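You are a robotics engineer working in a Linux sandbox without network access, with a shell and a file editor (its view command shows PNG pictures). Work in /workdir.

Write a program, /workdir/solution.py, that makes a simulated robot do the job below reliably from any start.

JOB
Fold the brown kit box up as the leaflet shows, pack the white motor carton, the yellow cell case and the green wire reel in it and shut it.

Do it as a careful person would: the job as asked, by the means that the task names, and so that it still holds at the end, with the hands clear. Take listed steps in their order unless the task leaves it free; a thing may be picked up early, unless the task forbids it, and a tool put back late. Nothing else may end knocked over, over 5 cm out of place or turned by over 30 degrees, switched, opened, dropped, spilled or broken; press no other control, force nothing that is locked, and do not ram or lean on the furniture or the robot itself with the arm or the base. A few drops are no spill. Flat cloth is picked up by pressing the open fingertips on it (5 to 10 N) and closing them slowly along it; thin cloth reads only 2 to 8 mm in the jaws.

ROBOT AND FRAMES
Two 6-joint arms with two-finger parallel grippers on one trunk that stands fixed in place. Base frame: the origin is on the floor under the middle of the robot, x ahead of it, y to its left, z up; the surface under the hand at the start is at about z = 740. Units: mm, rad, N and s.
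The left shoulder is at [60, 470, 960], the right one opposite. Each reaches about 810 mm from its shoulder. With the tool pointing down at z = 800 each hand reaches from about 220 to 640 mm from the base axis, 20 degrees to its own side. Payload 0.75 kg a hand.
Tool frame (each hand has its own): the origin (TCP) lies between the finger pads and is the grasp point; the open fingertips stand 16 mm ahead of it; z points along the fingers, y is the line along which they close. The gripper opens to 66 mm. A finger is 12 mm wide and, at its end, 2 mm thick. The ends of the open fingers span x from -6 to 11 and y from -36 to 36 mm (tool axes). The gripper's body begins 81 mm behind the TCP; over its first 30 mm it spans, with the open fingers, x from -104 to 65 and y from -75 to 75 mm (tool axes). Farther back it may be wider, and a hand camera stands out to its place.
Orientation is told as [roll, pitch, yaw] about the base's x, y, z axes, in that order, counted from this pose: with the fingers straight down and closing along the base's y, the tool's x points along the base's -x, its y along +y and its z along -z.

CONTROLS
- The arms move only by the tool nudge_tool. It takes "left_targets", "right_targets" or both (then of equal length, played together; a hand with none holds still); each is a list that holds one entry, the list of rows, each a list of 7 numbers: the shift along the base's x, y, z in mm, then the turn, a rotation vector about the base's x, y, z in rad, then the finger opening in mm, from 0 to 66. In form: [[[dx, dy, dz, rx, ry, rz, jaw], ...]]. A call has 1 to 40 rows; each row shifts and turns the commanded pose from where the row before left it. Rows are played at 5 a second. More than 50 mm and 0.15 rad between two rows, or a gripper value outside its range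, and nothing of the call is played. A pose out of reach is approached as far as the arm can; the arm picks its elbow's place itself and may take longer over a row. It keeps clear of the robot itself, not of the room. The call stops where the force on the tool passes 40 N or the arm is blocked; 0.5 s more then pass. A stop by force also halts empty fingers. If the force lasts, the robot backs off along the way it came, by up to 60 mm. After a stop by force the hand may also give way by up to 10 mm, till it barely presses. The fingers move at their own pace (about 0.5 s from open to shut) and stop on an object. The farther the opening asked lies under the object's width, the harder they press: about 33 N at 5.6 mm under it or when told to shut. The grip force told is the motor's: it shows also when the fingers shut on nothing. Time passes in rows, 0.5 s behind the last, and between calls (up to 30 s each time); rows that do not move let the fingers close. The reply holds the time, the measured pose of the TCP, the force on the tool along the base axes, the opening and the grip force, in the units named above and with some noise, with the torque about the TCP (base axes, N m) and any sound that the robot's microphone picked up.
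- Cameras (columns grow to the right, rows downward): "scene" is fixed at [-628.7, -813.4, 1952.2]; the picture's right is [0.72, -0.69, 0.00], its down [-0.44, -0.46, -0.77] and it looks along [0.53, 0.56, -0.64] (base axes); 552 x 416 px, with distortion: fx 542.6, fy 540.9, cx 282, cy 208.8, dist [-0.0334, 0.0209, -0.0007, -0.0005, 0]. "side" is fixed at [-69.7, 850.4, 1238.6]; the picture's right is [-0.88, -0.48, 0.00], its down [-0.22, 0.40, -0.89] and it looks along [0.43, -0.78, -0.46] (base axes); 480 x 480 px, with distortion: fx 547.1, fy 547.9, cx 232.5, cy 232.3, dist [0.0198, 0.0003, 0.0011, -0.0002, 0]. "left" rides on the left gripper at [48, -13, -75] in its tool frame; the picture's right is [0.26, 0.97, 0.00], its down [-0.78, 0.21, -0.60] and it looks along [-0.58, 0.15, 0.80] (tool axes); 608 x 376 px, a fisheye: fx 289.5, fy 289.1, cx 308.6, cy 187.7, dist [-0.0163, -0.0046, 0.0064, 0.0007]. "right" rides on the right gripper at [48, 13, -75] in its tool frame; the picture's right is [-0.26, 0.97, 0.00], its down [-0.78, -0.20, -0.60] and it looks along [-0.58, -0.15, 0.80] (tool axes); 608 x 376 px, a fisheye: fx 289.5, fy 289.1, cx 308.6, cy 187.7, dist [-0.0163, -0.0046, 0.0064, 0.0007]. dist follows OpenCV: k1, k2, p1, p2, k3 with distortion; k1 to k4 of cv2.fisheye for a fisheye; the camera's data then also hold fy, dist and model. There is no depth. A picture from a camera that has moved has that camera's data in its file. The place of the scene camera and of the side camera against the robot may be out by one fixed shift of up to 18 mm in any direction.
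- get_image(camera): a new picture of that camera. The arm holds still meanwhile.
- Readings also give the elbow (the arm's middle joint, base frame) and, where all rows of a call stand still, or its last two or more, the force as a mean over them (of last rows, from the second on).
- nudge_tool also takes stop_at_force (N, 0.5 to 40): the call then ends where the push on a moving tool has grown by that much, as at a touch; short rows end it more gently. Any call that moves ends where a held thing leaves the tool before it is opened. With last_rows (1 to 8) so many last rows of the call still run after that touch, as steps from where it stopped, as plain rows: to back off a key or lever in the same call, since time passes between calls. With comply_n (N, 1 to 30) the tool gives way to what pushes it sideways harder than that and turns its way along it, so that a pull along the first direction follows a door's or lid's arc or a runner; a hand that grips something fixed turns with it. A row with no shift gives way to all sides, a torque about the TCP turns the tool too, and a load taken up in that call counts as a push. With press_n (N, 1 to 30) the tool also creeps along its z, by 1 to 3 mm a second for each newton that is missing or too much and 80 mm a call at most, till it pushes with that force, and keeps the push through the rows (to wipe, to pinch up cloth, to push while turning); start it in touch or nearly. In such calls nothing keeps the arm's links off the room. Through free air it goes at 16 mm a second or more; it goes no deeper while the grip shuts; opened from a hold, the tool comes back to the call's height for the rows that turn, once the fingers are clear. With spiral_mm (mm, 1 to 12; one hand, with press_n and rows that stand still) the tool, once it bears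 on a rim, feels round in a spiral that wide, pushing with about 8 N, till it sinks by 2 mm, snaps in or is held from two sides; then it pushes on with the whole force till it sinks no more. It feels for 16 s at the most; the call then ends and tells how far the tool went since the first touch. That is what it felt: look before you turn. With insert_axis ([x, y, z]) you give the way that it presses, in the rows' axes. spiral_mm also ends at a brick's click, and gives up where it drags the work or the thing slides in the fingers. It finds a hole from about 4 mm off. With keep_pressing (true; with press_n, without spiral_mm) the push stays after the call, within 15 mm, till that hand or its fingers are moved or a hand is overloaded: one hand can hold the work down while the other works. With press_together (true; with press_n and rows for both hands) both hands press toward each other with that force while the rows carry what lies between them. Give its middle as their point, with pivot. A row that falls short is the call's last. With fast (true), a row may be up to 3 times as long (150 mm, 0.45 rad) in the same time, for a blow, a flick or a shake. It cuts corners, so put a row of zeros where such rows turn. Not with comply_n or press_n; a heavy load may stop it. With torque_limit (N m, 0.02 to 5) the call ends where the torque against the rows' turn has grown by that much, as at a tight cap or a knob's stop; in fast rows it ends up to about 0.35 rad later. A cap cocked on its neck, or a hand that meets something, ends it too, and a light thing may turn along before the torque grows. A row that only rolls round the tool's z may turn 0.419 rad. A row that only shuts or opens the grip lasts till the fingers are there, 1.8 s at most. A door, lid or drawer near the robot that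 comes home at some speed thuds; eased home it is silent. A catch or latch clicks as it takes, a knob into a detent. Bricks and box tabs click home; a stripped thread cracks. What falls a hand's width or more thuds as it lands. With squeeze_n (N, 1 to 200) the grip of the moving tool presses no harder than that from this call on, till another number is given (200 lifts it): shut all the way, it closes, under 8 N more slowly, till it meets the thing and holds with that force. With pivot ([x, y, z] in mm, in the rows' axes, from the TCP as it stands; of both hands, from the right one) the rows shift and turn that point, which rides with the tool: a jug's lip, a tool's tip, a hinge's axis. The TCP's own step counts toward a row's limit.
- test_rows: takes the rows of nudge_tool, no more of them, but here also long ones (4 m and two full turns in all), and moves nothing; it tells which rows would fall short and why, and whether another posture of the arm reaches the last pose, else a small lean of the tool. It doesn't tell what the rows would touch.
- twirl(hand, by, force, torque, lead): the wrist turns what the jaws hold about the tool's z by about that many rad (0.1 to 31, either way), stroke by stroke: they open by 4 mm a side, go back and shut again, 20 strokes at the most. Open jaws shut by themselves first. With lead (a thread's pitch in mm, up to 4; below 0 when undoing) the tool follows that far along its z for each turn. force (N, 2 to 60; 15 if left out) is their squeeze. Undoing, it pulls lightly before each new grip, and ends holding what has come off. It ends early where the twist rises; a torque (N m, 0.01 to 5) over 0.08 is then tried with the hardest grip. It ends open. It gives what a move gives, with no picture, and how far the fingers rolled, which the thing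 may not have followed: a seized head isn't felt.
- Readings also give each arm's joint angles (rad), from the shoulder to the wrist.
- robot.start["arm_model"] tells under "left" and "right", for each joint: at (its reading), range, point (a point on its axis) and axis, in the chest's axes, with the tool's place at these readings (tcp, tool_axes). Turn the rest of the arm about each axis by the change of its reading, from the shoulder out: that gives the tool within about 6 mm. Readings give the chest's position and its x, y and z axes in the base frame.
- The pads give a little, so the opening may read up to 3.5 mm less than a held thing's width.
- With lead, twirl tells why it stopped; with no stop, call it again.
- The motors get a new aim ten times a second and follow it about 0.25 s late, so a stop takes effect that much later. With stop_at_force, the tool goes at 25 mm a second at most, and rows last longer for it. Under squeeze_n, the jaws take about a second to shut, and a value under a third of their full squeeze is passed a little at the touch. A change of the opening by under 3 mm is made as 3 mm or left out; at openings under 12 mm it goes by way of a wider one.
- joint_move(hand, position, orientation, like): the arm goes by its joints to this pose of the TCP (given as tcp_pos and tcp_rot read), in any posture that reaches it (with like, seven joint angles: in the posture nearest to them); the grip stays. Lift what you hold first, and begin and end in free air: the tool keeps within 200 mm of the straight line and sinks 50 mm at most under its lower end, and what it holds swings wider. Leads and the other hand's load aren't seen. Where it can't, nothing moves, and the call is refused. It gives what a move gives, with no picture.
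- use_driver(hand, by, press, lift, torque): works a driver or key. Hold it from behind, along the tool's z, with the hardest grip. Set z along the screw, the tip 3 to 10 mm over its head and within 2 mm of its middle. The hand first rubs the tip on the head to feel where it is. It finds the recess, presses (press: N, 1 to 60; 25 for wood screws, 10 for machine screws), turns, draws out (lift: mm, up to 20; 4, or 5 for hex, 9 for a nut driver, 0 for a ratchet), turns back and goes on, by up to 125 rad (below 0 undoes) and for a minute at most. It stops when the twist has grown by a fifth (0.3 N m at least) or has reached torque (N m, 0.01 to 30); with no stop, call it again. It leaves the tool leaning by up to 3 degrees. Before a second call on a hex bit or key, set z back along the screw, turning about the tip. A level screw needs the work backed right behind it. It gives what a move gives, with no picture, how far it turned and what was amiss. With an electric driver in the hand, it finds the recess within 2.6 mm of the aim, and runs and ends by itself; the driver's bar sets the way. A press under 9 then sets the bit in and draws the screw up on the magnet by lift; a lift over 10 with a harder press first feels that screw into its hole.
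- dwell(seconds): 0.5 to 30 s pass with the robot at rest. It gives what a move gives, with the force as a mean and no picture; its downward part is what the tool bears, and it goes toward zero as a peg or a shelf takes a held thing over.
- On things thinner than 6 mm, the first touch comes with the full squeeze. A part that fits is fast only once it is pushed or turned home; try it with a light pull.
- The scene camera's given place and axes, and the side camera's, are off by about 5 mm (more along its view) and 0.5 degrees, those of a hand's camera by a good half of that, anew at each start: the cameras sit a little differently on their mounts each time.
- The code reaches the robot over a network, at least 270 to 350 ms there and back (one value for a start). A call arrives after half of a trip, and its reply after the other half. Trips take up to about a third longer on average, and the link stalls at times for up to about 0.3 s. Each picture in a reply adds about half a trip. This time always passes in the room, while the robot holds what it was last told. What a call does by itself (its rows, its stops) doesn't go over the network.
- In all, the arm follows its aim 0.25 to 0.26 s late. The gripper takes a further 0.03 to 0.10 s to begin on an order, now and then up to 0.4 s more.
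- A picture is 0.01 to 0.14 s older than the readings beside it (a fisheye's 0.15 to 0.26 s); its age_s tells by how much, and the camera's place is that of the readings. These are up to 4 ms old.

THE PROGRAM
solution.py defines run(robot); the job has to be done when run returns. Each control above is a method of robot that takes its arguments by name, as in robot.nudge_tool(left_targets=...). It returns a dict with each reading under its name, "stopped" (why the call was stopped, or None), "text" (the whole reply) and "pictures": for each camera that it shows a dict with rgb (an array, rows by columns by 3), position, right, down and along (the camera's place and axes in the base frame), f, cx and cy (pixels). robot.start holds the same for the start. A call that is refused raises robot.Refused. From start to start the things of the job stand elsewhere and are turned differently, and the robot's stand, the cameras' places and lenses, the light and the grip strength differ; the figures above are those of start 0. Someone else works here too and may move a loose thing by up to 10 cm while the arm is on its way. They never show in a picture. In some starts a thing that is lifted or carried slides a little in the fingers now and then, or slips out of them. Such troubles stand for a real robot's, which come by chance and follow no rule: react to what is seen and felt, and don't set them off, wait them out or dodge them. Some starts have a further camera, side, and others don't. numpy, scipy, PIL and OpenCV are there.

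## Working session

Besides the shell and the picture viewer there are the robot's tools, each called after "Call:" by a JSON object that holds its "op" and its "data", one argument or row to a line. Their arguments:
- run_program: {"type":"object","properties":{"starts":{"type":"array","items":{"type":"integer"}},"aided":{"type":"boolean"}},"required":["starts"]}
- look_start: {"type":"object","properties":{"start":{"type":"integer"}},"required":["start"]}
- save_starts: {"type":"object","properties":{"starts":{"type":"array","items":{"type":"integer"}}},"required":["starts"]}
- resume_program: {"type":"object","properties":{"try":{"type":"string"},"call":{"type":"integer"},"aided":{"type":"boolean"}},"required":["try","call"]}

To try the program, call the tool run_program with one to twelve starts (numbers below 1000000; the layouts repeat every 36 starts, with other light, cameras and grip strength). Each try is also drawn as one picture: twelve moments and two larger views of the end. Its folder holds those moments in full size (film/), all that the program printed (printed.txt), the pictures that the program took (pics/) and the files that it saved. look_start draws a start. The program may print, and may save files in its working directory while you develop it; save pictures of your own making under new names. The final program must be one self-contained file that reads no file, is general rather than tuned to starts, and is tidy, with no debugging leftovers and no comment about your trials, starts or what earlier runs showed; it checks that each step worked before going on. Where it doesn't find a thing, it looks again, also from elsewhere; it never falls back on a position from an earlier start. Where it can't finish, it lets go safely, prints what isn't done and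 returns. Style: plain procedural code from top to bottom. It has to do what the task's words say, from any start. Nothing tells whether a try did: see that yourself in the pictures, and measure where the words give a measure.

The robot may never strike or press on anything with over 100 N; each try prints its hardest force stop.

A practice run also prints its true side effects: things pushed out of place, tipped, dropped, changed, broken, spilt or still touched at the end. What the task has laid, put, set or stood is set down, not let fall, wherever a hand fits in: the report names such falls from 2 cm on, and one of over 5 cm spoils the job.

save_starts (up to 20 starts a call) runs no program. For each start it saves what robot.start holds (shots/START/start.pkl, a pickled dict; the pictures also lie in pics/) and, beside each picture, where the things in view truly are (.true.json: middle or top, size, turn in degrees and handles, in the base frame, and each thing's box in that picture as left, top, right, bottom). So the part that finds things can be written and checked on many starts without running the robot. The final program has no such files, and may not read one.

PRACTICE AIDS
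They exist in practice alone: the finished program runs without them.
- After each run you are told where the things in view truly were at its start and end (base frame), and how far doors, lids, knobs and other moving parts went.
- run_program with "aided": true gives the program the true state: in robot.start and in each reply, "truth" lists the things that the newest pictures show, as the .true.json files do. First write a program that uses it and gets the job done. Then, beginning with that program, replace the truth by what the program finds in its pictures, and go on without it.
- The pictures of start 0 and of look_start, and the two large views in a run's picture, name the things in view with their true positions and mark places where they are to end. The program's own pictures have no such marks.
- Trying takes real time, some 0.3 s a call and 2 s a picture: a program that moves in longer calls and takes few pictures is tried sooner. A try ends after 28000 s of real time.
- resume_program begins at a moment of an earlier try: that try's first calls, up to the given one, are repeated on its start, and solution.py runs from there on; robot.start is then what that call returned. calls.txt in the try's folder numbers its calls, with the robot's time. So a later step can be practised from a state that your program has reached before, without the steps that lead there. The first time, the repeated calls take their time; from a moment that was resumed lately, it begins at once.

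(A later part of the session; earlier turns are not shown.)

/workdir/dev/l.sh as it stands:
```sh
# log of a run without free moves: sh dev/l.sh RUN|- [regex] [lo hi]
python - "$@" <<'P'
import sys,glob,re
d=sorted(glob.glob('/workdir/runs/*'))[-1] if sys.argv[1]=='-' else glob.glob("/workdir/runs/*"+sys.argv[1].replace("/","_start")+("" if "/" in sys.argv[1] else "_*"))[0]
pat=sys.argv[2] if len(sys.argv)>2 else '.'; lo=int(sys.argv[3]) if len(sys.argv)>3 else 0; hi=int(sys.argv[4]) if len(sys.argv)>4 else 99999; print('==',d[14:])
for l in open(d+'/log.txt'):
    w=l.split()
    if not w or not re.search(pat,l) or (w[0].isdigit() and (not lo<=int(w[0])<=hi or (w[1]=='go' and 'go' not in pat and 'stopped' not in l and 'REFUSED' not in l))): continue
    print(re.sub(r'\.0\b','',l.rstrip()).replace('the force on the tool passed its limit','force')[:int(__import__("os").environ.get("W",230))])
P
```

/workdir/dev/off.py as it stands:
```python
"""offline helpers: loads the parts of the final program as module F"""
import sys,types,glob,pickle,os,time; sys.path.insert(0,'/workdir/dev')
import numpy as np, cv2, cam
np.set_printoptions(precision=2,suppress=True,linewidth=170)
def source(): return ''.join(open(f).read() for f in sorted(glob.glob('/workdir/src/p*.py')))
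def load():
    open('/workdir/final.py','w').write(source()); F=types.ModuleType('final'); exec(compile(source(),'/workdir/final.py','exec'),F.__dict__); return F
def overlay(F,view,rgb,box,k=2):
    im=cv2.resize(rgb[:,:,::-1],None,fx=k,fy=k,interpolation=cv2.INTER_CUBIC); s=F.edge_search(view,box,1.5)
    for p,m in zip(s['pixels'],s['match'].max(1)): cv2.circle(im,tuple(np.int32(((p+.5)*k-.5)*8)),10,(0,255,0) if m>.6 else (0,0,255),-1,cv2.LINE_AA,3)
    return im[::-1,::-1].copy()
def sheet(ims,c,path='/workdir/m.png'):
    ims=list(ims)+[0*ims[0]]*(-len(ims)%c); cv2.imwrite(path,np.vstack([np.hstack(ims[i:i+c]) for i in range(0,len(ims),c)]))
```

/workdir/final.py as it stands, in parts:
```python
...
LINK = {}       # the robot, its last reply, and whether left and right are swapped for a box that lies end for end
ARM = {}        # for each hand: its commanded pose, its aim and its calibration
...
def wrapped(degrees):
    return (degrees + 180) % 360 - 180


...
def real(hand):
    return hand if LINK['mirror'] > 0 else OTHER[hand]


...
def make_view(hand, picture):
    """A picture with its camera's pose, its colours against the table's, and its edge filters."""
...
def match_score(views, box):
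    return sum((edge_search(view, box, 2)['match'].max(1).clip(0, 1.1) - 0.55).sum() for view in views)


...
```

```bash
cd /workdir; ls runs | tr '\n' ' '; python - <<'P'
import pickle,glob
for f in sorted(glob.glob('/workdir/runs/*/rec.pkl')):
    try: rec=pickle.load(open(f,'rb'))
    except Exception as e: continue
    if not isinstance(rec,list) or not rec or not isinstance(rec[0],dict): continue
    L=[x for x in rec if x.get('kind')=='look']
    if L: print(f[14:-8],len(L),[ (x['n'],x['changed'][0] if x['changed'] else '') for x in L])
P
nproc; free -g | head -2
```

```text
003_start5 004_start8 005_start8 006_start14 007_start14 008_start14 009_start14 010_start14 011_start14 012_start14 013_start14 014_start14 015_start14 016_start14 017_start14 018_start14 019_start14 020_start14 021_start14 022_start14 023_start14 024_start14 025_start14 026_start14 027_start14 028_start14 029_start14 030_start14 031_start14 032_start14 033_start14 034_start14 035_start14 036_start14 037_start14 038_start14 039_start14 040_start14 041_start14 042_start14 043_start14 044_start14 045_start14 046_start14 047_start14 048_start14 049_start14 050_start14 051_start14 052_start14 053_start14 054_start14 055_start14 056_start14 056_start5 056_start8 057_start8 058_start8 059_start14 059_start5 059_start8 060_start14 061_start5 061_start8 062_start8 063_start8 064_start8 065_start8 066_start8 067_start14 067_start8 068_start14 069_start14 070_start14 071_start14 072_start14 073_start14 074_start14 075_start14 076_start14 077_start14 077_start8 078_start8 079_start8 080_start8 081_start8 082_start8 083_start14 084_start8 085_start8 086_start8 056_start14 5 [(56, ''), (67, ''), (83, ''), (92, ''), (99, '')]
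056_start5 4 [(70, ''), (73, ''), (76, ''), (79, '')]
056_start8 4 [(56, ''), (63, ''), (70, ''), (77, '')]
057_start8 7 [(64, ''), (72, ''), (80, ''), (88, ''), (96, ''), (104, ''), (112, '')]
059_start14 19 [(56, ''), (69, ''), (80, ''), (87, ''), (95, 'side+'), (102, ''), (110, 'side+'), (121, 'side+'), (128, ''), (139, 'side-'), (148, 'side+'), (157, 'side+'), (164, ''), (174, 'side-'), (185, 'front ear+'), (196, 'front ear-'), (207, 'back ear+'), (216, 'back ear+'), (225, 'back ear+')]
059_start5 4 [(59, ''), (81, ''), (103, ''), (125, '')]
061_start5 18 [(56, ''), (69, ''), (80, ''), (91, ''), (98, ''), (105, 'side+'), (112, ''), (119, 'side+'), (130, 'side+'), (137, ''), (145, 'side-'), (153, 'side-'), (161, 'side-'), (169, 'side-'), (177, 'side-'), (188, 'side-'), (195, ''), (203, 'side-')]
061_start8 15 [(56, ''), (63, ''), (70, ''), (77, 'side+'), (85, 'side+'), (96, 'side+'), (103, ''), (111, 'side-'), (119, 'side-'), (127, 'side-'), (135, 'side-'), (143, 'side-'), (150, ''), (158, 'side-'), (166, 'side-')]
067_start14 15 [(56, ''), (67, ''), (78, ''), (85, ''), (96, 'side+'), (103, ''), (114, 'side+'), (125, 'side+'), (136, 'side+'), (143, ''), (154, 'side+'), (165, 'side+'), (172, ''), (183, 'side+'), (194, 'side+')]
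067_start8 28 [(56, ''), (63, ''), (70, ''), (81, 'side+'), (92, 'side+'), (99, ''), (110, 'side+'), (121, 'side-'), (132, 'front ear+'), (143, 'front ear-'), (154, 'back ear+'), (163, 'back ear-'), (172, 'back ear-'), (183, 'back ear-'), (193, 'front'), (203, 'front'), (219, 'front'), (236, 'front'), (247, 'wing+'), (258, 'wing+'), (269, 'wing+'), (280, 'wing+'), (291, 'wing+'), (298, ''), (309, 'wing+'), (320, 'wing+'), (327, ''), (338, 'wing+')]
077_start14 18 [(56, ''), (67, ''), (74, ''), (89, 'side+'), (104, 'side-'), (115, 'front ear+'), (126, 'front ear-'), (137, 'back ear+'), (148, 'back ear-'), (155, ''), (176, 'front'), (187, 'front'), (194, ''), (204, 'front'), (214, 'front'), (221, ''), (231, 'front'), (242, 'front')]
077_start8 25 [(56, ''), (63, ''), (70, ''), (80, 'side+'), (87, ''), (102, 'side+'), (112, 'side-'), (122, 'side-'), (132, 'side-'), (142, 'side-'), (152, 'side-'), (167, 'side-'), (178, 'front ear+'), (189, 'front ear-'), (200, 'back ear+'), (209, 'back ear+'), (220, 'back ear-'), (240, 'front'), (256, 'front'), (263, ''), (274, 'front'), (290, 'front'), (297, ''), (307, 'front'), (317, 'front')]
083_start14 21 [(177, 'front'), (184, ''), (193, 'wing+'), (203, 'wing+'), (213, 'wing+'), (223, 'wing+'), (233, 'wing+'), (247, 'wing+'), (261, 'wing-'), (276, 'flap'), (283, ''), (294, 'back'), (301, ''), (312, ''), (325, ''), (335, ''), (348, ''), (372, ''), (396, ''), (420, ''), (458, '')]
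2
               total        used        free      shared  buff/cache   available
Mem:               3           0           2           0           1           3
```

```bash
cd /workdir/dev; cat > looks.py <<'P'
"""offline: the looks of earlier runs. iter_looks(run) yields (look record, views)"""
import off,pickle,glob,sys
import numpy as np, cv2
F=off.load()
def iter_looks(run,only=None):
    rec=pickle.load(open(glob.glob(f'/workdir/runs/{run}/rec.pkl')[0],'rb')); m=None; V=[]
    marks=[x for x in rec if x['kind']=='mark']; resumed=rec[0]['kind']=='mark'
    for i,x in enumerate(rec):
        if x['kind']=='pic' and x['cam']!='scene':
            st=x['st']
            if st['mirror']!=m:
                m=F.LINK['mirror']=st['mirror']; br={h:(marks[0]['bright'][h] if resumed else -9) for h in F.SIDE}; tb={}
            h=F.real(x['cam'])
            if br[h] is not -9 and np.ndim(br[h]) and x['n']>60 and only and not any(y['kind']=='look' and y['n'] in only and 0<=y['n']-x['n']<=2 for y in rec[i:i+4]): continue
            for g in F.SIDE: F.ARM[g]=dict(st['ARM'][g],brightest=br[g]); F.ARM[g].update(tb.get(g,{}))
            p=dict(x['pic']); p['rgb']=cv2.imdecode(p['rgb'],1); v=F.make_view(h,p); br[h]=F.ARM[h]['brightest']; tb[h]={'table':F.ARM[h]['table']}; v.update(n=x['n'],items=x['items'],rgb=p['rgb'],true=x['box']); V=V[-3:]+[v]
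        if x['kind']=='look' and (not only or x['n'] in only):
            x['off']=V[-1].get('off') or [y for y in rec[:i] if 'st' in y][-1]['st'].get('off')
            yield x,V[-2:]
if __name__=='__main__':
    for run in sys.argv[1:]:
        rec=pickle.load(open(glob.glob(f'/workdir/runs/{run}/rec.pkl')[0],'rb'))
        for x in rec:
            if x['kind']=='look':
                a,t=x['after'],x['true']; bad=[f"{n}:{a[n]:.0f}/{t[n]:.0f}({x['before'][n]:.0f})" for n in list(F.PANELS)[1:] if abs(a[n]-t[n])>7 and n in x.get('fresh',[n])]
                print(run,x['n'],x['changed'][:1],f"{a['x']-t['x']:.0f} {a['y']-t['y']:.0f} {F.wrapped(a['yaw']-t['yaw']):.1f}",' '.join(bad))
P
python looks.py 077_start14 077_start8 083_start14 2>&1 | grep -v Warn
```

```text
  if br[h] is not -9 and np.ndim(br[h]) and x['n']>60 and only and not any(y['kind']=='look' and y['n'] in only and 0<=y['n']-x['n']<=2 for y in rec[i:i+4]): continue
077_start14 56 () -9 -2 -0.2 
077_start14 67 () -9 -2 -0.1 
077_start14 74 () -9 -3 -0.2 
077_start14 89 ('side+',) -9 -2 -0.2 front ear+:0/-41(-38) back ear+:-3/-41(-38)
077_start14 104 ('side-',) -8 -3 -0.3 front ear-:0/-40(-38) back ear-:3/-41(-38)
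077_start14 115 ('front ear+',) -9 -3 -0.2 
077_start14 126 ('front ear-',) -9 -3 -0.2 
077_start14 137 ('back ear+',) -9 -3 -0.2 
077_start14 148 ('back ear-',) -9 -3 -0.1 
077_start14 155 () -9 -3 -0.3 
077_start14 176 ('front',) -10 -2 0.1 front:30/52(52) top:41/33(39)
077_start14 187 ('front',) -10 -2 0.1 
077_start14 194 () -9 -2 -0.1 
077_start14 204 ('front',) -9 -2 -0.1 front:27/45(52) top:39/53(39) inner:79/57(79)
077_start14 214 ('front',) -9 -2 -0.2 front:27/43(52) top:38/53(39) inner:80/61(79)
077_start14 221 () -9 -3 -0.1 
077_start14 231 ('front',) -10 -2 0.2 front:25/42(52) top:39/53(39) inner:81/61(79)
077_start14 242 ('front',) -9 -2 -0.2 front:25/42(52) top:39/53(39) inner:81/63(79)
077_start8 56 () -1 -0 0.2 
077_start8 63 () -1 -0 0.2 
077_start8 70 () -1 -0 0.2 
077_start8 80 ('side+',) -1 -1 0.2 
077_start8 87 () -0 -0 0.1 
077_start8 102 ('side+',) -0 -0 0.1 front ear+:0/-43(-38) back ear+:-3/-43(-38)
077_start8 112 ('side-',) -1 -1 0.3 
077_start8 122 ('side-',) -0 -0 0.1 
077_start8 132 ('side-',) -1 -0 0.2 
077_start8 142 ('side-',) -0 -1 0.1 
077_start8 152 ('side-',) -1 -1 0.1 
077_start8 167 ('side-',) -2 -0 0.4 front ear-:-3/-42(-38) back ear-:-13/-42(-38)
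077_start8 178 ('front ear+',) -2 -1 0.5 
077_start8 189 ('front ear-',) -1 -1 0.3 
077_start8 200 ('back ear+',) -2 -0 0.3 
077_start8 209 ('back ear+',) -1 -1 0.2 
077_start8 220 ('back ear-',) -1 -1 0.3 
077_start8 240 ('front',) -2 0 0.3 
077_start8 256 ('front',) -5 -1 -7.2 front:33/52(52) inner:82/74(79) side+:100/90(93) side-:84/92(89)
077_start8 263 () -1 -0 0.3 
077_start8 274 ('front',) -1 0 0.3 top:34/49(39) inner:74/63(79)
077_start8 290 ('front',) 2 -1 -7.5 front:29/52(52) top:39/48(39) side+:98/90(91)
077_start8 297 () -1 -0 0.4 
077_start8 307 ('front',) -1 -0 0.1 front:32/52(52) top:35/52(39) inner:76/40(79)
077_start8 317 ('front',) -1 -0 0.3 top:33/52(39) inner:73/49(79)
083_start14 177 ('front',) -10 -2 0.0 front:48/89(90) top:105/88(92)
083_start14 184 () -10 -2 0.1 
083_start14 193 ('wing+',) -9 -3 -0.3 
083_start14 203 ('wing+',) -9 -2 0.0 
083_start14 213 ('wing+',) -9 -2 -0.1 
083_start14 223 ('wing+',) -9 -2 0.2 
083_start14 233 ('wing+',) -9 -2 0.1 
083_start14 247 ('wing+',) -9 -3 0.1 
083_start14 261 ('wing-',) -9 -3 -0.2 wing-:6/56(53)
083_start14 276 ('flap',) -9 -2 0.1 
083_start14 283 () -9 -3 0.2 
083_start14 294 ('back',) -9 -3 0.1 
083_start14 301 () -8 -3 -0.1 
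083_start14 312 () -9 -3 -0.1 
083_start14 325 () -9 -3 -0.1 
083_start14 335 () -8 -2 -0.1 
083_start14 348 () -9 -3 -0.1 
083_start14 372 () -9 -3 -0.2 
083_start14 396 () -9 -2 -0.1 
083_start14 420 () -9 -2 0.0 
083_start14 458 () -9 -3 -0.1 
```

```bash
cd /workdir/dev; sed -i 's/br\[h\] is not -9 and //' looks.py; cat > t.py <<'P'
from looks import *
ims=[]
for run,ns in (('083_start14',(177,261)),):
    for x,V in iter_looks(run,ns):
        t=dict(x['true']); a=x['after']; t.update(x=a['x'],y=a['y'],yaw=a['yaw'])
        for v in V: ims.append(off.overlay(F,v,v['rgb'],t,2)[60:700,150:1100])
off.sheet(ims,2)
P
python t.py
```

```text
(no output)
```

View /workdir/m.png

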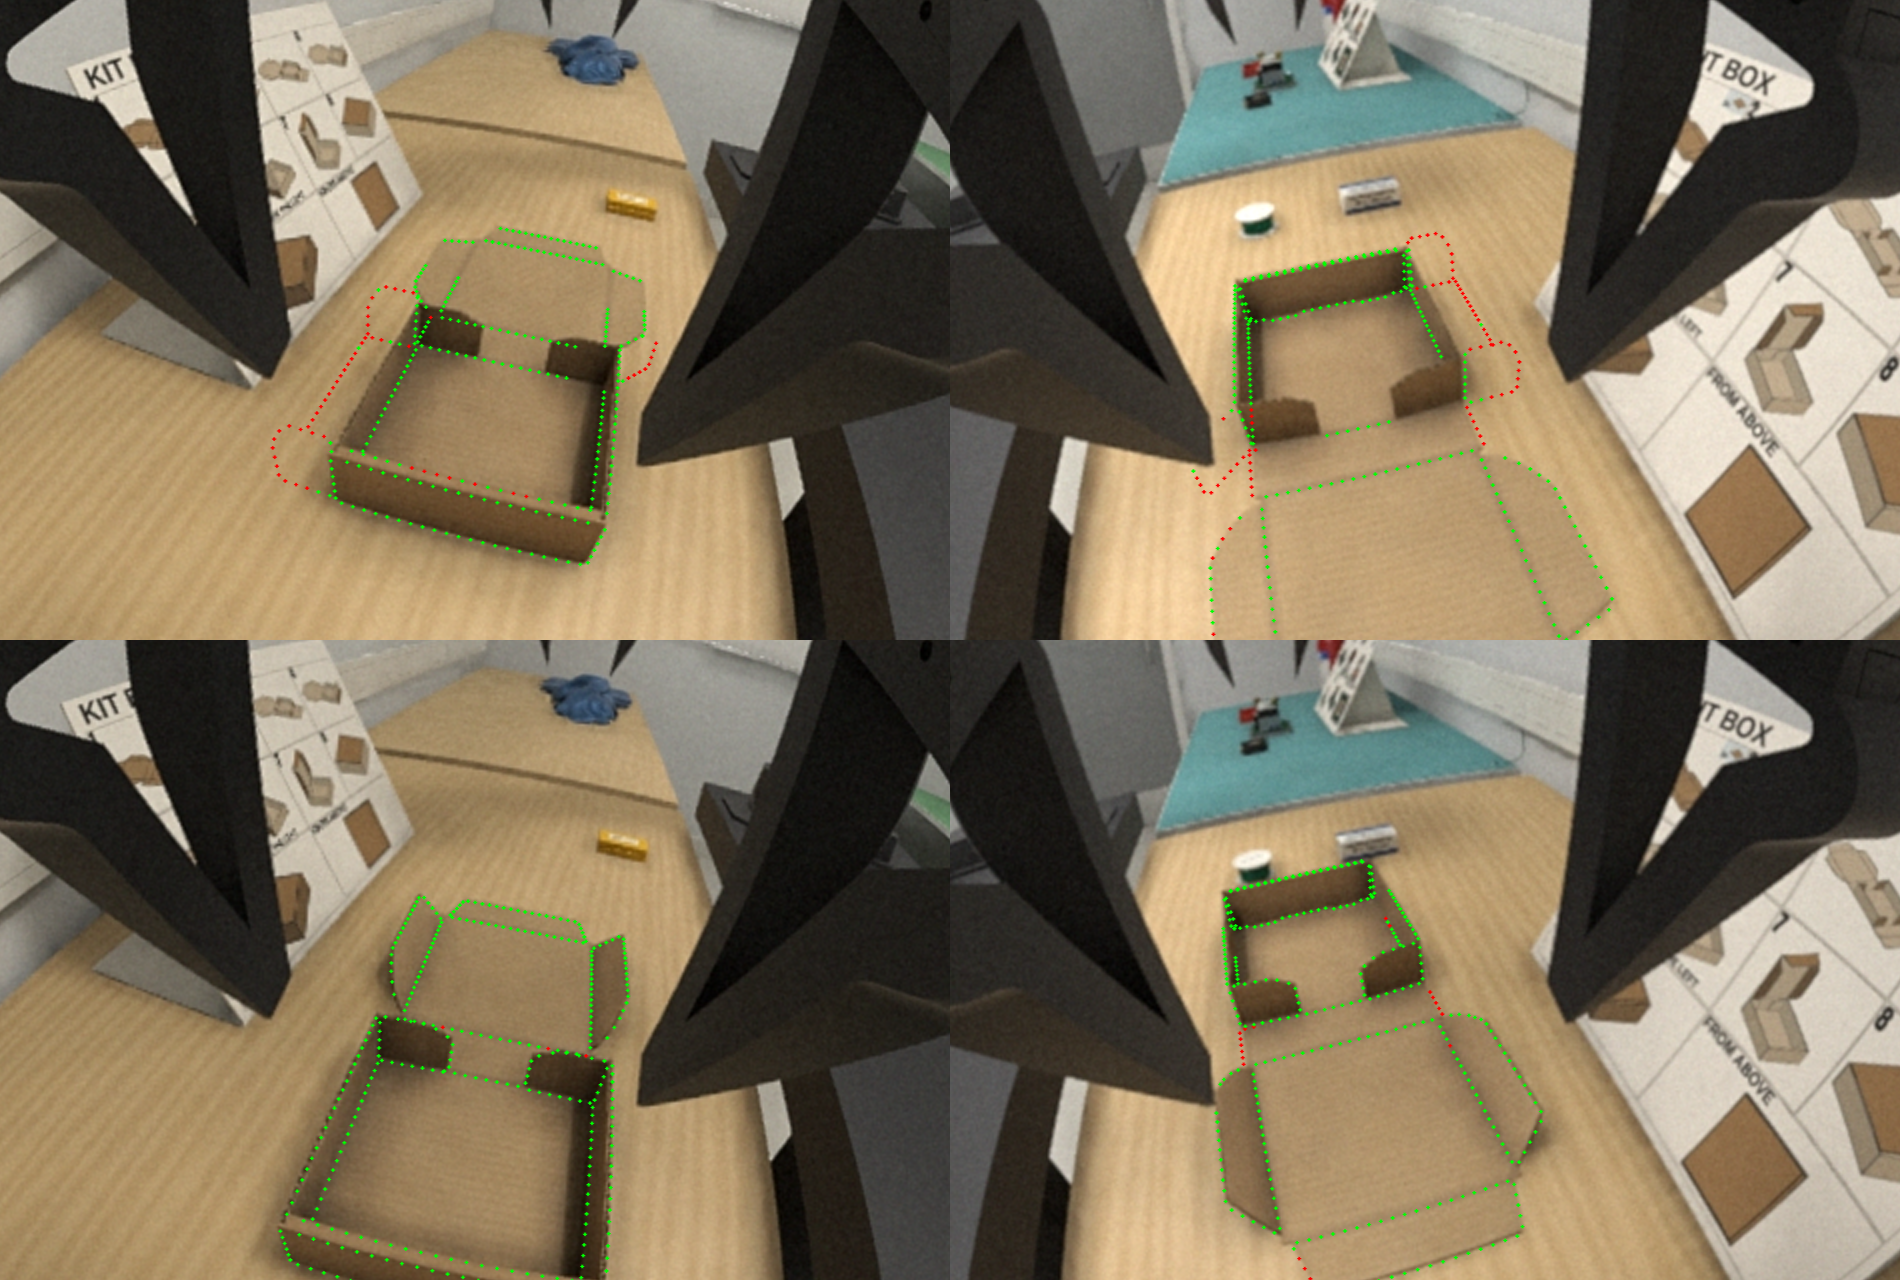

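```bash
cd /workdir/dev; cat > t.py <<'P'
from looks import *
import time
for run,ns in (('083_start14',(177,261)),('077_start14',(176,))):
    for x,V in iter_looks(run,ns):
        b=dict(x['before']); a=x['after']; b.update(x=a['x'],y=a['y'],yaw=a['yaw']); n=x['changed'][0]
        t0=time.time(); A=np.arange(-6,120,3.); S=np.array([[F.match_score([v],{**b,n:g}) for g in A] for v in V]); print(run,x['n'],n,time.time()-t0)
        for s in S: print(' '.join(f'{g:.0f}:{q-s.max():.0f}' for g,q in zip(A,s)))
P
python t.py
```

```text
083_start14 177 front 0.2699432373046875
-6:-36 -3:-40 0:-40 3:-40 6:-36 9:-36 12:-36 15:-36 18:-36 21:-36 24:-36 27:-34 30:-32 33:-29 36:-27 39:-22 42:-16 45:-14 48:-13 51:0 54:-15 57:-18 60:-11 63:-16 66:-20 69:-19 72:-23 75:-13 78:-13 81:-16 84:-18 87:-9 90:-15 93:-13 96:-8 99:-11 102:-21 105:-22 108:-23 111:-25 114:-29 117:-30
-6:-30 -3:-30 0:-28 3:-24 6:-23 9:-23 12:-23 15:-21 18:-17 21:-14 24:-12 27:-12 30:-12 33:-10 36:-10 39:-9 42:-10 45:-10 48:-13 51:-12 54:-14 57:-13 60:-13 63:-12 66:-1 69:0 72:-4 75:-9 78:-10 81:-11 84:-13 87:-15 90:-15 93:-19 96:-19 99:-17 102:-17 105:-26 108:-26 111:-39 114:-37 117:-35
083_start14 261 wing- 0.26343846321105957
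-6:-1 -3:-2 0:-1 3:-1 6:-0 9:-1 12:-1 15:-2 18:-2 21:-2 24:-2 27:-2 30:-2 33:-2 36:-2 39:-2 42:-1 45:-0 48:-0 51:-0 54:-0 57:0 60:-0 63:-0 66:-0 69:-1 72:-6 75:-11 78:-11 81:-12 84:-12 87:-13 90:-14 93:-13 96:-11 99:-11 102:-10 105:-8 108:-7 111:-6 114:-7 117:-10
-6:-0 -3:-1 0:-1 3:-1 6:-0 9:-0 12:0 15:-3 18:-3 21:-2 24:-2 27:-2 30:-2 33:-2 36:-2 39:-2 42:-2 45:-1 48:-1 51:-1 54:-1 57:-1 60:-1 63:-2 66:-2 69:-5 72:-11 75:-12 78:-14 81:-14 84:-15 87:-16 90:-15 93:-14 96:-13 99:-10 102:-8 105:-8 108:-8 111:-8 114:-8 117:-9
077_start14 176 front 0.30246448516845703
-6:-38 -3:-38 0:-37 3:-32 6:-32 9:-40 12:-46 15:-45 18:-44 21:-43 24:-43 27:-31 30:-29 33:-29 36:-28 39:-29 42:-31 45:-30 48:-24 51:-20 54:-16 57:-16 60:0 63:-11 66:-20 69:-28 72:-28 75:-28 78:-30 81:-32 84:-30 87:-31 90:-30 93:-26 96:-29 99:-30 102:-31 105:-30 108:-30 111:-26 114:-26 117:-26
-6:-20 -3:-18 0:-19 3:-20 6:-17 9:-16 12:-14 15:-8 18:-7 21:-7 24:-4 27:-2 30:-2 33:0 36:-10 39:-10 42:-21 45:-21 48:-21 51:-25 54:-25 57:-28 60:-29 63:-27 66:-26 69:-27 72:-25 75:-27 78:-26 81:-27 84:-24 87:-25 90:-36 93:-49 96:-50 99:-52 102:-51 105:-52 108:-53 111:-44 114:-48 117:-52
```

```bash
cd /workdir; for r in 077/14 077/8 083/14 084/8 085/8 086/8; do W=150 sh dev/l.sh $r 'start_flap|LOOK.*(side|wing|flap)' | grep -v "row " | head -42; done | cut -c1-150 | head -120
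```

```text
== 077_start14
78 start_flap:841 r [100.4 23.5 6.6] d[-2.4 -0.5 3.2] r[0 0.7 0.4] F[12 7 2] g66
79 start_flap:844 r [95.3 23.7 17.1] d[-4.9 -0.3 -1.2] r[0.2 1 0.2] F[13 0 16] g60
80 start_flap:850 r [111.5 23.4 30.7] d[-1.2 -0.6 -0.8] r[0.2 -0.1 -0.4] F[-4 -8 -5] g66
89 LOOK ('side+', 'front ear+', 'back ear+') [424.8 50.6 178.4] err [-8.5 -2.2 -0.2] side+=98/0? fear+=0/-41 bear+=-3/-41
93 start_flap:841 l [-105.7 -26.8 6.1] d[-2.9 -2.8 2.5] r[0.1 0 -0.1] F[-12 1 6] g66
94 start_flap:844 l [-99.9 -26.4 16.3] d[0.3 -2.4 -2.1] r[-1 0 -0.4] F[-15 3 8] g57.4
95 start_flap:850 l [-114.2 -26.4 33.4] d[-1.6 -2.4 1.7] r[-0 -0 0.5] F[2 -1 -4] g65.7
104 LOOK ('side-', 'front ear-', 'back ear-') [423.5 50.1 178.5] err [-8.1 -2.6 -0.3] side+=89/0? fear+=-43/-41 bear+=-42/-41? side-=92/0? fear-=0/-40
115 LOOK ('front ear+',) [426.1 52.4 178.6] err [-9.2 -2.5 -0.2] side+=92/0? fear+=88/88 bear+=-41/-41? side-=91/0? fear-=-42/-40 bear-=-40/-40
126 LOOK ('front ear-',) [426.4 52.4 178.6] err [-9.2 -3.1 -0.2] side+=92/0? fear+=89/88 bear+=-41/-41 side-=88/0? fear-=88/88 bear-=-41/-40?
137 LOOK ('back ear+',) [425.4 49.5 177.6] err [-9 -2.8 -0.2] side+=90/0? fear+=89/88 bear+=86/-41? side-=87/0? fear-=87/88 bear-=-41/-40
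148 LOOK ('back ear-',) [422.7 47.7 176.5] err [-9.2 -2.8 -0.1] side+=90/0? fear+=89/88 bear+=86/-41? side-=90/0? fear-=88/88 bear-=84/87
155 LOOK () [422.4 61.6 179.1] err [-8.7 -3 -0.3] side+=90/89 fear+=88/88 bear+=87/-41? side-=91/0? fear-=87/88 bear-=86/87?
159 start_flap:841 l [-0.7 -163.4 3.3] d[-0.7 -1.4 1.8] r[-0.2 -0.6 1.2] F[5 -15 4] g65.4
160 start_flap:844 l [-0.7 -158 18.8] d[-0.7 -1.7 -2.5] r[0.4 -0.8 1.2] F[5 -21 17] g55.5
161 start_flap:850 l [-0.4 -171.1 31.5] d[-0.4 0.4 -0.2] r[-0.2 -0.3 0.4] F[-7 6 -4] g65.7
176 LOOK ('front',) [423 70.5 181.2] err [-9.7 -2.3 0.1] front=30/52 top=41/33 inner=79/79 side+=90/89 fear+=86/88 bear+=87/-41? side-=89/91 fear-=88/
187 LOOK ('front',) [424.2 79.3 180.6] err [-9.7 -2.5 0.1] front=55/52 top=38/41 inner=79/78 side+=93/91 fear+=88/88 bear+=87/-41? side-=89/91 fear-=8
194 LOOK () [419 61.4 180.5] err [-9.2 -2.4 -0.1] front=53/52 top=40/42 inner=77/78 side+=93/91? fear+=88/88 bear+=87/-41? side-=90/91 fear-=89/88 bea
204 LOOK ('front',) [424 56.2 178.1] err [-9 -2.3 -0.1] front=27/45 top=39/53 inner=79/57 side+=92/91 fear+=87/88 bear+=86/-41? side-=90/91? fear-=88/
214 LOOK ('front',) [429 48.4 175] err [-9 -1.9 -0.2] front=27/43 top=38/53 inner=80/61 side+=92/91? fear+=88/88 bear+=86/-41? side-=90/91? fear-=88/8
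221 LOOK () [420.6 63.3 179.2] err [-9.2 -2.6 -0.1] front=45/43 top=51/53 inner=59/61 side+=92/91 fear+=87/88 bear+=86/-41? side-=90/91 fear-=88/88 be
231 LOOK ('front',) [425.7 56.4 176.3] err [-10.2 -2.1 0.2] front=25/42 top=39/53 inner=81/61 side+=93/91 fear+=86/88 bear+=86/-41? side-=88/91? fear-
242 LOOK ('front',) [429.1 49.1 173.8] err [-9.1 -1.8 -0.2] front=25/42 top=39/53 inner=81/63 side+=92/91? fear+=87/88 bear+=86/-41? side-=89/91? fear
== 077_start8
74 start_flap:841 r [105 23.3 1.2] d[2.2 -0.7 -2.2] r[0.4 -0 0.4] F[15 5 -2] g66
75 start_flap:844 r [89.3 26 15.2] d[-10.9 2 -3.1] r[0.2 1.5 -0.2] F[6 -2 13] g54
80 LOOK ('side+', 'front ear+', 'back ear+') [423.3 61.7 177.4] err [-1.1 -0.5 0.2] side+=9/4
87 LOOK () [417 60.7 178] err [-0.5 -0.3 0.1] side+=4/4?
91 start_flap:841 r [103.1 23.9 1.3] d[0.3 -0.1 -2.1] r[0.5 0.2 -0.1] F[14 6 1] g66
92 start_flap:844 r [98.8 24.3 16] d[-1.4 0.3 -2.2] r[0.7 0.7 0.6] F[17 3 17] g57.2
93 start_flap:850 r [112.4 24.9 29.4] d[-0.3 0.9 -2.1] r[0.3 0.1 -0.1] F[-4 -7 -5] g66
102 LOOK ('side+', 'front ear+', 'back ear+') [419.3 60.7 178.5] err [-0.5 -0.3 0.1] side+=98/94 fear+=0/-43 bear+=-3/-43
106 start_flap:841 l [-102.9 -25.2 5.5] d[-0 -1.2 1.9] r[-0.1 -0.2 -0.3] F[-4 -4 7] g66
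107 start_flap:844 l [-93.9 -24.5 14.4] d[6.3 -0.5 -4.1] r[-1.2 -1 -1.6] F[-4 -5 18] g52.2
112 LOOK ('side-', 'front ear-', 'back ear-') [415.3 59 178.7] err [-0.6 -0.5 0.3] side+=88/84 fear+=-44/-43 bear+=-41/-43?
116 start_flap:841 l [-105.1 -24.8 5.4] d[-2.2 -0.8 1.8] r[0.1 0.2 0.1] F[-9 -1 6] g64.8
117 start_flap:844 l [-96.2 -25 15.1] d[4 -1 -3.3] r[-1.2 -0.6 -1.2] F[-7 -4 18] g53.2
122 LOOK ('side-', 'front ear-', 'back ear-') [412 57.6 179.1] err [-0.4 -0.3 0.1] side+=82/83 fear+=-42/-40 bear+=-41/-43?
126 start_flap:841 l [-104.3 -25.4 5.4] d[-1.5 -1.4 1.8] r[0.2 0 -0.2] F[-12 -0 7] g66
127 start_flap:844 l [-94.3 -24.5 15.3] d[5.9 -0.5 -3.1] r[-1.2 -0.5 -1.4] F[-7 -3 18] g53.6
132 LOOK ('side-', 'front ear-', 'back ear-') [409.1 55.4 179.3] err [-0.8 -0.4 0.2] side+=83/83? fear+=-41/-40 bear+=-40/-43 side-=3/0?
136 start_flap:841 l [-103.8 -25.1 4.8] d[-0.9 -1.1 1.2] r[-0.3 -0.1 -0.2] F[-6 -3 7] g66
137 start_flap:844 l [-94.9 -23.8 15.1] d[5.3 0.2 -3.3] r[-1.2 -0.6 -1.8] F[-5 -5 18] g53.2
142 LOOK ('side-', 'front ear-', 'back ear-') [405.2 53.5 179.6] err [-0.2 -0.6 0.1] side+=83/83? fear+=-41/-39 bear+=-42/-42
146 start_flap:841 l [-103.1 -25.3 4.8] d[-0.3 -1.3 1.2] r[-0 -0.1 -0.3] F[-7 -2 6] g65.6
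147 start_flap:844 l [-94.7 -24.6 15.2] d[5.5 -0.6 -3.2] r[-1.4 -0.6 -1.4] F[-7 -4 16] g53
152 LOOK ('side-', 'front ear-', 'back ear-') [403.3 51.6 179.7] err [-0.8 -0.6 0.1] side+=85/83? fear+=-41/-39 bear+=-42/-42 side-=4/0?
156 start_flap:841 l [-102.6 -24 5.2] d[0.2 -0 1.6] r[-0.1 -0.3 -0.2] F[-11 -0 7] g65.6
157 start_flap:844 l [-101.3 -25 15.5] d[-1.1 -1 -2.9] r[-0.7 -0.1 -0.4] F[-19 4 10] g56
158 start_flap:850 l [-113.8 -23.5 31.5] d[-1.2 0.5 -0.2] r[0.1 0.1 0.3] F[1 1 -4] g65.6
167 LOOK ('side-', 'front ear-', 'back ear-') [403.5 52.6 179.8] err [-1.7 -0.1 0.4] side+=86/83? fear+=-39/-39 bear+=-42/-42? side-=91/0? fear-=-3/-4
178 LOOK ('front ear+',) [405.1 52.9 179.6] err [-2.3 -0.8 0.5] side+=94/83? fear+=90/88 bear+=-41/-42? side-=91/0? fear-=-45/-42 bear-=-42/-42
189 LOOK ('front ear-',) [405.5 53.6 179.7] err [-1.4 -0.9 0.3] side+=95/83? fear+=89/88 bear+=-41/-42? side-=90/0? fear-=90/89 bear-=-43/-42
200 LOOK ('back ear+',) [404.7 52.9 179.5] err [-1.8 -0.4 0.3] side+=95/83? fear+=89/88 bear+=3/-42? side-=88/0? fear-=90/89 bear-=-42/-42
209 LOOK ('back ear+',) [404.1 55.6 179.6] err [-1.3 -0.6 0.2] side+=93/83? fear+=88/87 bear+=87/-42? side-=89/0? fear-=89/89 bear-=-43/-42
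220 LOOK ('back ear-',) [405.9 53.4 179.5] err [-1.4 -0.9 0.3] side+=93/83? fear+=88/87 bear+=87/-42? side-=89/0? fear-=89/89 bear-=85/89
224 start_flap:841 l [0.5 -164.1 3.2] d[0.5 -2.1 1.7] r[-0.2 -0.7 0.5] F[2 -15 7] g64
225 start_flap:844 l [0.9 -160.9 17.6] d[0.9 -4.6 -3.7] r[-0.3 -1.3 1.4] F[5 -23 17] g53
226 start_flap:850 l [0 -172.8 32.1] d[0 -1.2 0.4] r[-0.4 -0.2 0.3] F[-7 6 -5] g65.6
240 LOOK ('front',) [408.8 50.9 179.4] err [-1.7 0.1 0.3] front=55/52 top=35/40 inner=76/76 side+=93/83? fear+=87/88 bear+=87/88 side-=89/0? fear-=89/
256 LOOK ('front',) [419.9 86.6 185.5] err [-5.5 -0.6 -7.2] front=33/52 top=43/42 inner=82/74 side+=100/90 fear+=88/88 bear+=92/88? side-=84/92 fear-=
263 LOOK () [413 60.8 181.3] err [-1.2 -0.3 0.3] front=53/51 top=40/42 inner=72/74 side+=91/90? fear+=88/87 bear+=89/88? side-=90/92 fear-=89/89 bear-
274 LOOK ('front',) [412.9 57.8 180.8] err [-1.1 0.4 0.3] front=56/52 top=34/49 inner=74/63 side+=91/91 fear+=86/88 bear+=88/87 side-=89/92? fear-=89/
290 LOOK ('front',) [421.3 93.3 189.5] err [2.1 -1.1 -7.5] front=29/52 top=39/48 inner=76/73 side+=98/90 fear+=89/88 bear+=89/87? side-=87/91 fear-=95
297 LOOK () [411.1 62.9 182.9] err [-1 -0.3 0.4] front=53/51 top=46/48 inner=70/72 side+=91/90? fear+=89/87 bear+=86/85 side-=91/91 fear-=89/89 bear-=
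== 083_start14
159 start_flap:841 l [-0.3 -163.6 3.3] d[-0.3 -1.6 1.8] r[-0.2 -0.7 1.2] F[4 -15 3] g65
160 start_flap:844 l [0.2 -160.9 18] d[0.2 -4.5 -3.3] r[-0 -0.9 1] F[5 -22 16] g51.7
161 start_flap:850 l [-0.1 -171.6 31.4] d[-0.1 -0.1 -0.3] r[-0.3 -0 0.2] F[-6 6 -4] g66
177 LOOK ('front',) [425.9 62.4 178.8] err [-9.5 -2.4 0] front=48/89 top=105/88 inner=85/92 side+=91/91 fear+=87/90 bear+=87/-41? side-=89/0? fear-=88
184 LOOK () [410.2 148.4 179.5] err [-9.6 -2.4 0.1] front=91/90 top=87/84 inner=92/95 side+=93/91 fear+=90/90 bear+=87/-41? side-=89/91 fear-=90/90 be
193 LOOK ('wing+',) [411.1 150.9 180] err [-8.5 -2.6 -0.3] front=90/90 top=84/84 inner=95/95 side+=92/91 fear+=90/90 bear+=87/88 wing+=4/0? side-=90/9
197 start_flap:841 r [91.6 254.7 7.4] d[-2.5 -5.3 4.4] r[-1.1 0.4 0.7] F[10 2 0] g58.1
198 start_flap:844 r [80.2 262.2 13.9] d[-11.7 2.2 -2.7] r[0.1 1.8 -0.2] F[7 1 10] g43.3
203 LOOK ('wing+',) [412 152.9 180.7] err [-9.4 -2.5 0] front=91/90 top=83/84 inner=95/95 side+=93/91 fear+=90/90 bear+=87/88 side-=89/91 fear-=90/90 
207 start_flap:841 r [90.6 256.1 8.3] d[-3.5 -3.9 5.3] r[-0.9 0.7 0.4] F[15 5 1] g58.5
208 start_flap:844 r [82.1 262 13.1] d[-9.7 2 -3.4] r[0.2 2.2 -0.1] F[7 -0 12] g43.3
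213 LOOK ('wing+',) [413.6 153.5 181] err [-9.2 -2.4 -0.1] front=91/90 top=83/84 inner=95/95 side+=92/91 fear+=90/90 bear+=87/88 side-=89/91 fear-=90/
217 start_flap:841 r [91.6 256.4 7.7] d[-2.5 -3.6 4.8] r[-0.9 0.5 0.5] F[11 2 1] g58.5
218 start_flap:844 r [81.9 263 12.9] d[-9.9 3 -3.6] r[0.2 2 -0.2] F[8 -2 10] g42.9
223 LOOK ('wing+',) [414.6 153.5 181] err [-9.3 -2.1 0.2] front=91/90 top=83/84 inner=95/96 side+=92/91 fear+=90/90 bear+=87/88 wing+=4/0? side-=89/91
227 start_flap:841 r [90.9 257.5 7.6] d[-3.2 -2.5 4.6] r[-1 0.8 0.9] F[10 3 1] g58.9
228 start_flap:844 r [81.7 262.9 12.8] d[-10.1 2.9 -3.7] r[0.2 1.9 -0.3] F[8 -1 12] g43.3
233 LOOK ('wing+',) [418.4 152.7 181] err [-9.4 -2.5 0.1] front=91/90 top=83/84 inner=95/96 side+=92/91 fear+=90/90 bear+=88/87 side-=89/91 fear-=90/9
237 start_flap:841 r [92 257.2 6.9] d[-2.1 -2.8 3.9] r[-0.8 0.5 0.4] F[13 2 0] g59.3
238 start_flap:844 r [91.5 260.1 14.1] d[-0.3 0.1 -2.4] r[0.6 0.2 0.2] F[18 1 17] g46.7
239 start_flap:850 r [103.4 260 32.1] d[-0.6 -0 1.1] r[-0.1 0.5 0.1] F[-6 -5 -4] g62.3
247 LOOK ('wing+',) [415.6 154.5 182.3] err [-9.3 -2.7 0.1] front=91/90 top=83/84 inner=95/96 side+=92/91 fear+=90/90 bear+=87/87? wing+=50/51 side-=8
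251 start_flap:841 r [-95.3 260.9 4.8] d[-1.2 0.9 1.8] r[-0 0.2 0.4] F[-4 4 4] g58.5
252 start_flap:844 r [-92.5 260.5 15.8] d[-0.7 0.5 -0.8] r[0.1 -0.4 1.3] F[-20 -1 6] g49
253 start_flap:850 r [-105.1 259.9 33.8] d[-1.1 -0.1 2.8] r[-0.1 -0 0.2] F[1 1 -4] g62.7
261 LOOK ('wing-',) [417.4 154 182.1] err [-9.2 -2.8 -0.2] front=91/90 top=83/83 inner=95/96 side+=92/91 fear+=90/90 bear+=87/87? wing+=51/51 side-=89
265 start_flap:841 r [-29.9 322.8 3.2] d[-1.9 -2.6 2] r[-0.3 0.8 -0.3] F[-1 10 1] g58.5
266 start_flap:844 r [-30.7 321.6 12.5] d[-2.7 -1.6 -2.2] r[-0.7 0.5 0.2] F[3 17 14] g49
267 start_flap:850 r [-31.3 336.8 29.2] d[-3.3 1.5 0] r[0.4 0.9 0.6] F[-6 -5 -5] g61.9
276 LOOK ('flap',) [417.5 153.7 182.3] err [-9.4 -2.4 0.1] front=91/90 top=83/83 inner=95/96 flap=100/98 side+=92/91 fear+=90/90 bear+=86/87? wing+=50
283 LOOK () [418.7 58.7 180.4] err [-9 -2.6 0.2] front=91/90 top=83/82 inner=96/97 flap=100/98 side+=92/91? fear+=90/90 bear+=87/87 wing+=49/51 side-=
294 LOOK ('back', 'lid') [421.7 53.4 181.1] err [-8.9 -2.9 0.1] front=91/90 top=82/79 inner=98/100 back=38/37 lid=16/17 flap=92/92 side+=92/91? fear+=
301 LOOK () [456.9 9.2 90.8] err [-8.5 -2.8 -0.1] front=89/90? top=79/79? inner=98/100? back=36/37? lid=16/16 flap=92/92 side+=93/91 fear+=89/90 bear+
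312 LOOK () [456.9 9.2 90.8] err [-8.5 -2.6 -0.1] front=88/90? top=80/79? inner=97/100? back=36/37? lid=16/16 flap=92/92 side+=92/91 fear+=89/90 bear+
325 LOOK () [456.9 9.2 90.8] err [-8.5 -2.7 -0.1] front=89/90? top=81/77? inner=97/102? back=35/37? lid=16/16 flap=92/92 side+=92/91 fear+=90/90 bear+
335 LOOK () [456.9 8.8 90.7] err [-8.3 -2.1 -0.1] front=89/90? top=81/77? inner=97/102? back=34/35? lid=18/16 flap=92/92 side+=95/91 fear+=90/90 bear+
348 LOOK () [466.4 7.5 91] err [-9 -3.4 -0.1] front=89/90? top=81/77? inner=97/102? back=36/35? lid=15/16 flap=92/92 side+=92/91 fear+=90/90 bear+=88/
372 LOOK () [466.4 7.5 91] err [-8.8 -2.9 -0.2] front=89/90? top=83/77? inner=96/102? back=36/34? lid=15/16 flap=92/92 side+=92/91 fear+=90/90 bear+=8
396 LOOK () [466.4 7.5 91] err [-8.6 -2.3 -0.1] front=89/90? top=84/77? inner=95/102? back=36/34? lid=14/16 flap=92/92 side+=93/91 fear+=90/90 bear+=8
420 LOOK () [466.4 7.5 91] err [-8.7 -2.5 0] front=88/90? top=85/77? inner=94/102? back=36/34? lid=14/16 flap=92/92 side+=92/91 fear+=90/90 bear+=88/8
458 LOOK () [466.4 7.5 91] err [-8.8 -2.9 -0.1] front=89/90? top=85/77? inner=94/102? back=37/34? lid=14/16 flap=92/92 side+=92/91 fear+=89/90 bear+=8
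== 084_start8
106 start_flap:841 l [-103.6 -66.6 3.3] d[-0.7 -0.6 1.2] r[0.2 -0.2 0.2] F[-14 1 8] g66
107 start_flap:844 l [-88.5 -61.1 12.9] d[11.7 4.9 -4.1] r[-0.4 -1.7 -0.1] F[-1 0 19] g52.2
== 085_start8
106 start_flap:841 l [-111.5 -64.7 11.6] d[-8.7 1.3 9.5] r[0 -0.2 -0.2] F[-4 2 3] g66
108 start_flap:841 l [-110.3 -65.9 3.4] d[-7.4 0.1 1.3] r[0.1 0.3 -0] F[-15 9 -1] g66
110 start_flap:841 l [-107.7 -66.6 2.7] d[-4.9 -0.6 0.6] r[0.3 0.5 -0.1] F[-17 9 -1] g66
112 start_flap:841 l [-105.5 -66.6 3.9] d[-2.7 -0.6 1.8] r[0.2 0.3 0] F[-18 8 2] g66
114 start_flap:841 l [-102.5 -65.8 3.3] d[0.3 0.2 1.2] r[0.2 -0.2 -0.2] F[-20 6 7] g66
116 start_flap:841 l [-101.7 -65.9 3.4] d[1.1 0.1 1.3] r[0.2 -0.4 -0.1] F[-9 -2 6] g66
118 start_flap:844 l [-98.5 -63.2 2.7] d[1.7 2.8 -14.3] r[0.3 -28 -0] F[-16 6 2] g66
```

```bash
cd /workdir/dev; cat ed.py; cat > cache.py <<'P'
"""caches the looks of runs as compact pickles: (look record, raw pictures, arm states)"""
from looks import *
import os
os.makedirs('/workdir/cache',exist_ok=True)
for run in sys.argv[1:]:
    out=[]
    for x,V in iter_looks(run):
        out.append((x,F.LINK['mirror'],[dict(hand=v['hand'],rgb=v['rgb'],eye=v['eye'],axes=v['axes'],q=v['q'],dist=v['dist'],focal=v['focal'],centre=v['centre'],table=F.ARM[v['hand']]['table'],clear=v['clear']>0,cal=F.ARM[v['hand']]['calibration']) for v in V]))
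    pickle.dump(out,open(f'/workdir/cache/{run}.pkl','wb')); print(run,len(out))
P
python cache.py 077_start14 077_start8 083_start14 067_start8 061_start5 059_start14 2>&1 | tail; df -h /workdir | tail -1
```

```text
import glob
def sub(old,new,count=1):
    hits=[f for f in sorted(glob.glob('/workdir/src/p*.py')) if old in open(f).read()]
    assert len(hits)==1,(len(hits),old[:70]); s=open(hits[0]).read(); assert count==0 or s.count(old)==count,(s.count(old),old[:70]); open(hits[0],'w').write(s.replace(old,new))
def func(name,new):
    import re
    for f in sorted(glob.glob('/workdir/src/p*.py')):
        s=open(f).read(); m=re.search(r'^def '+name+r'\(.*?(?=^\S|\Z)',s[:],re.S|re.M)
        if m:
            a=s.index('def '+name+'(') if s.startswith('def '+name+'(') else s.index('\ndef '+name+'(')+1; r=re.search(r'\n(?=\S)',s[a:]); b=a+r.end() if r else len(s)
            tail='\n\n\n' if r else '\n\n'
            open(f,'w').write(s[:a]+(new.strip('\n')+tail if new.strip() else '')+s[b:]); return
    raise KeyError(name)
077_start14 18
077_start8 25
083_start14 21
067_start8 28
061_start5 18
059_start14 19
/dev/vda        252G  3.8G   78G   5% /
```

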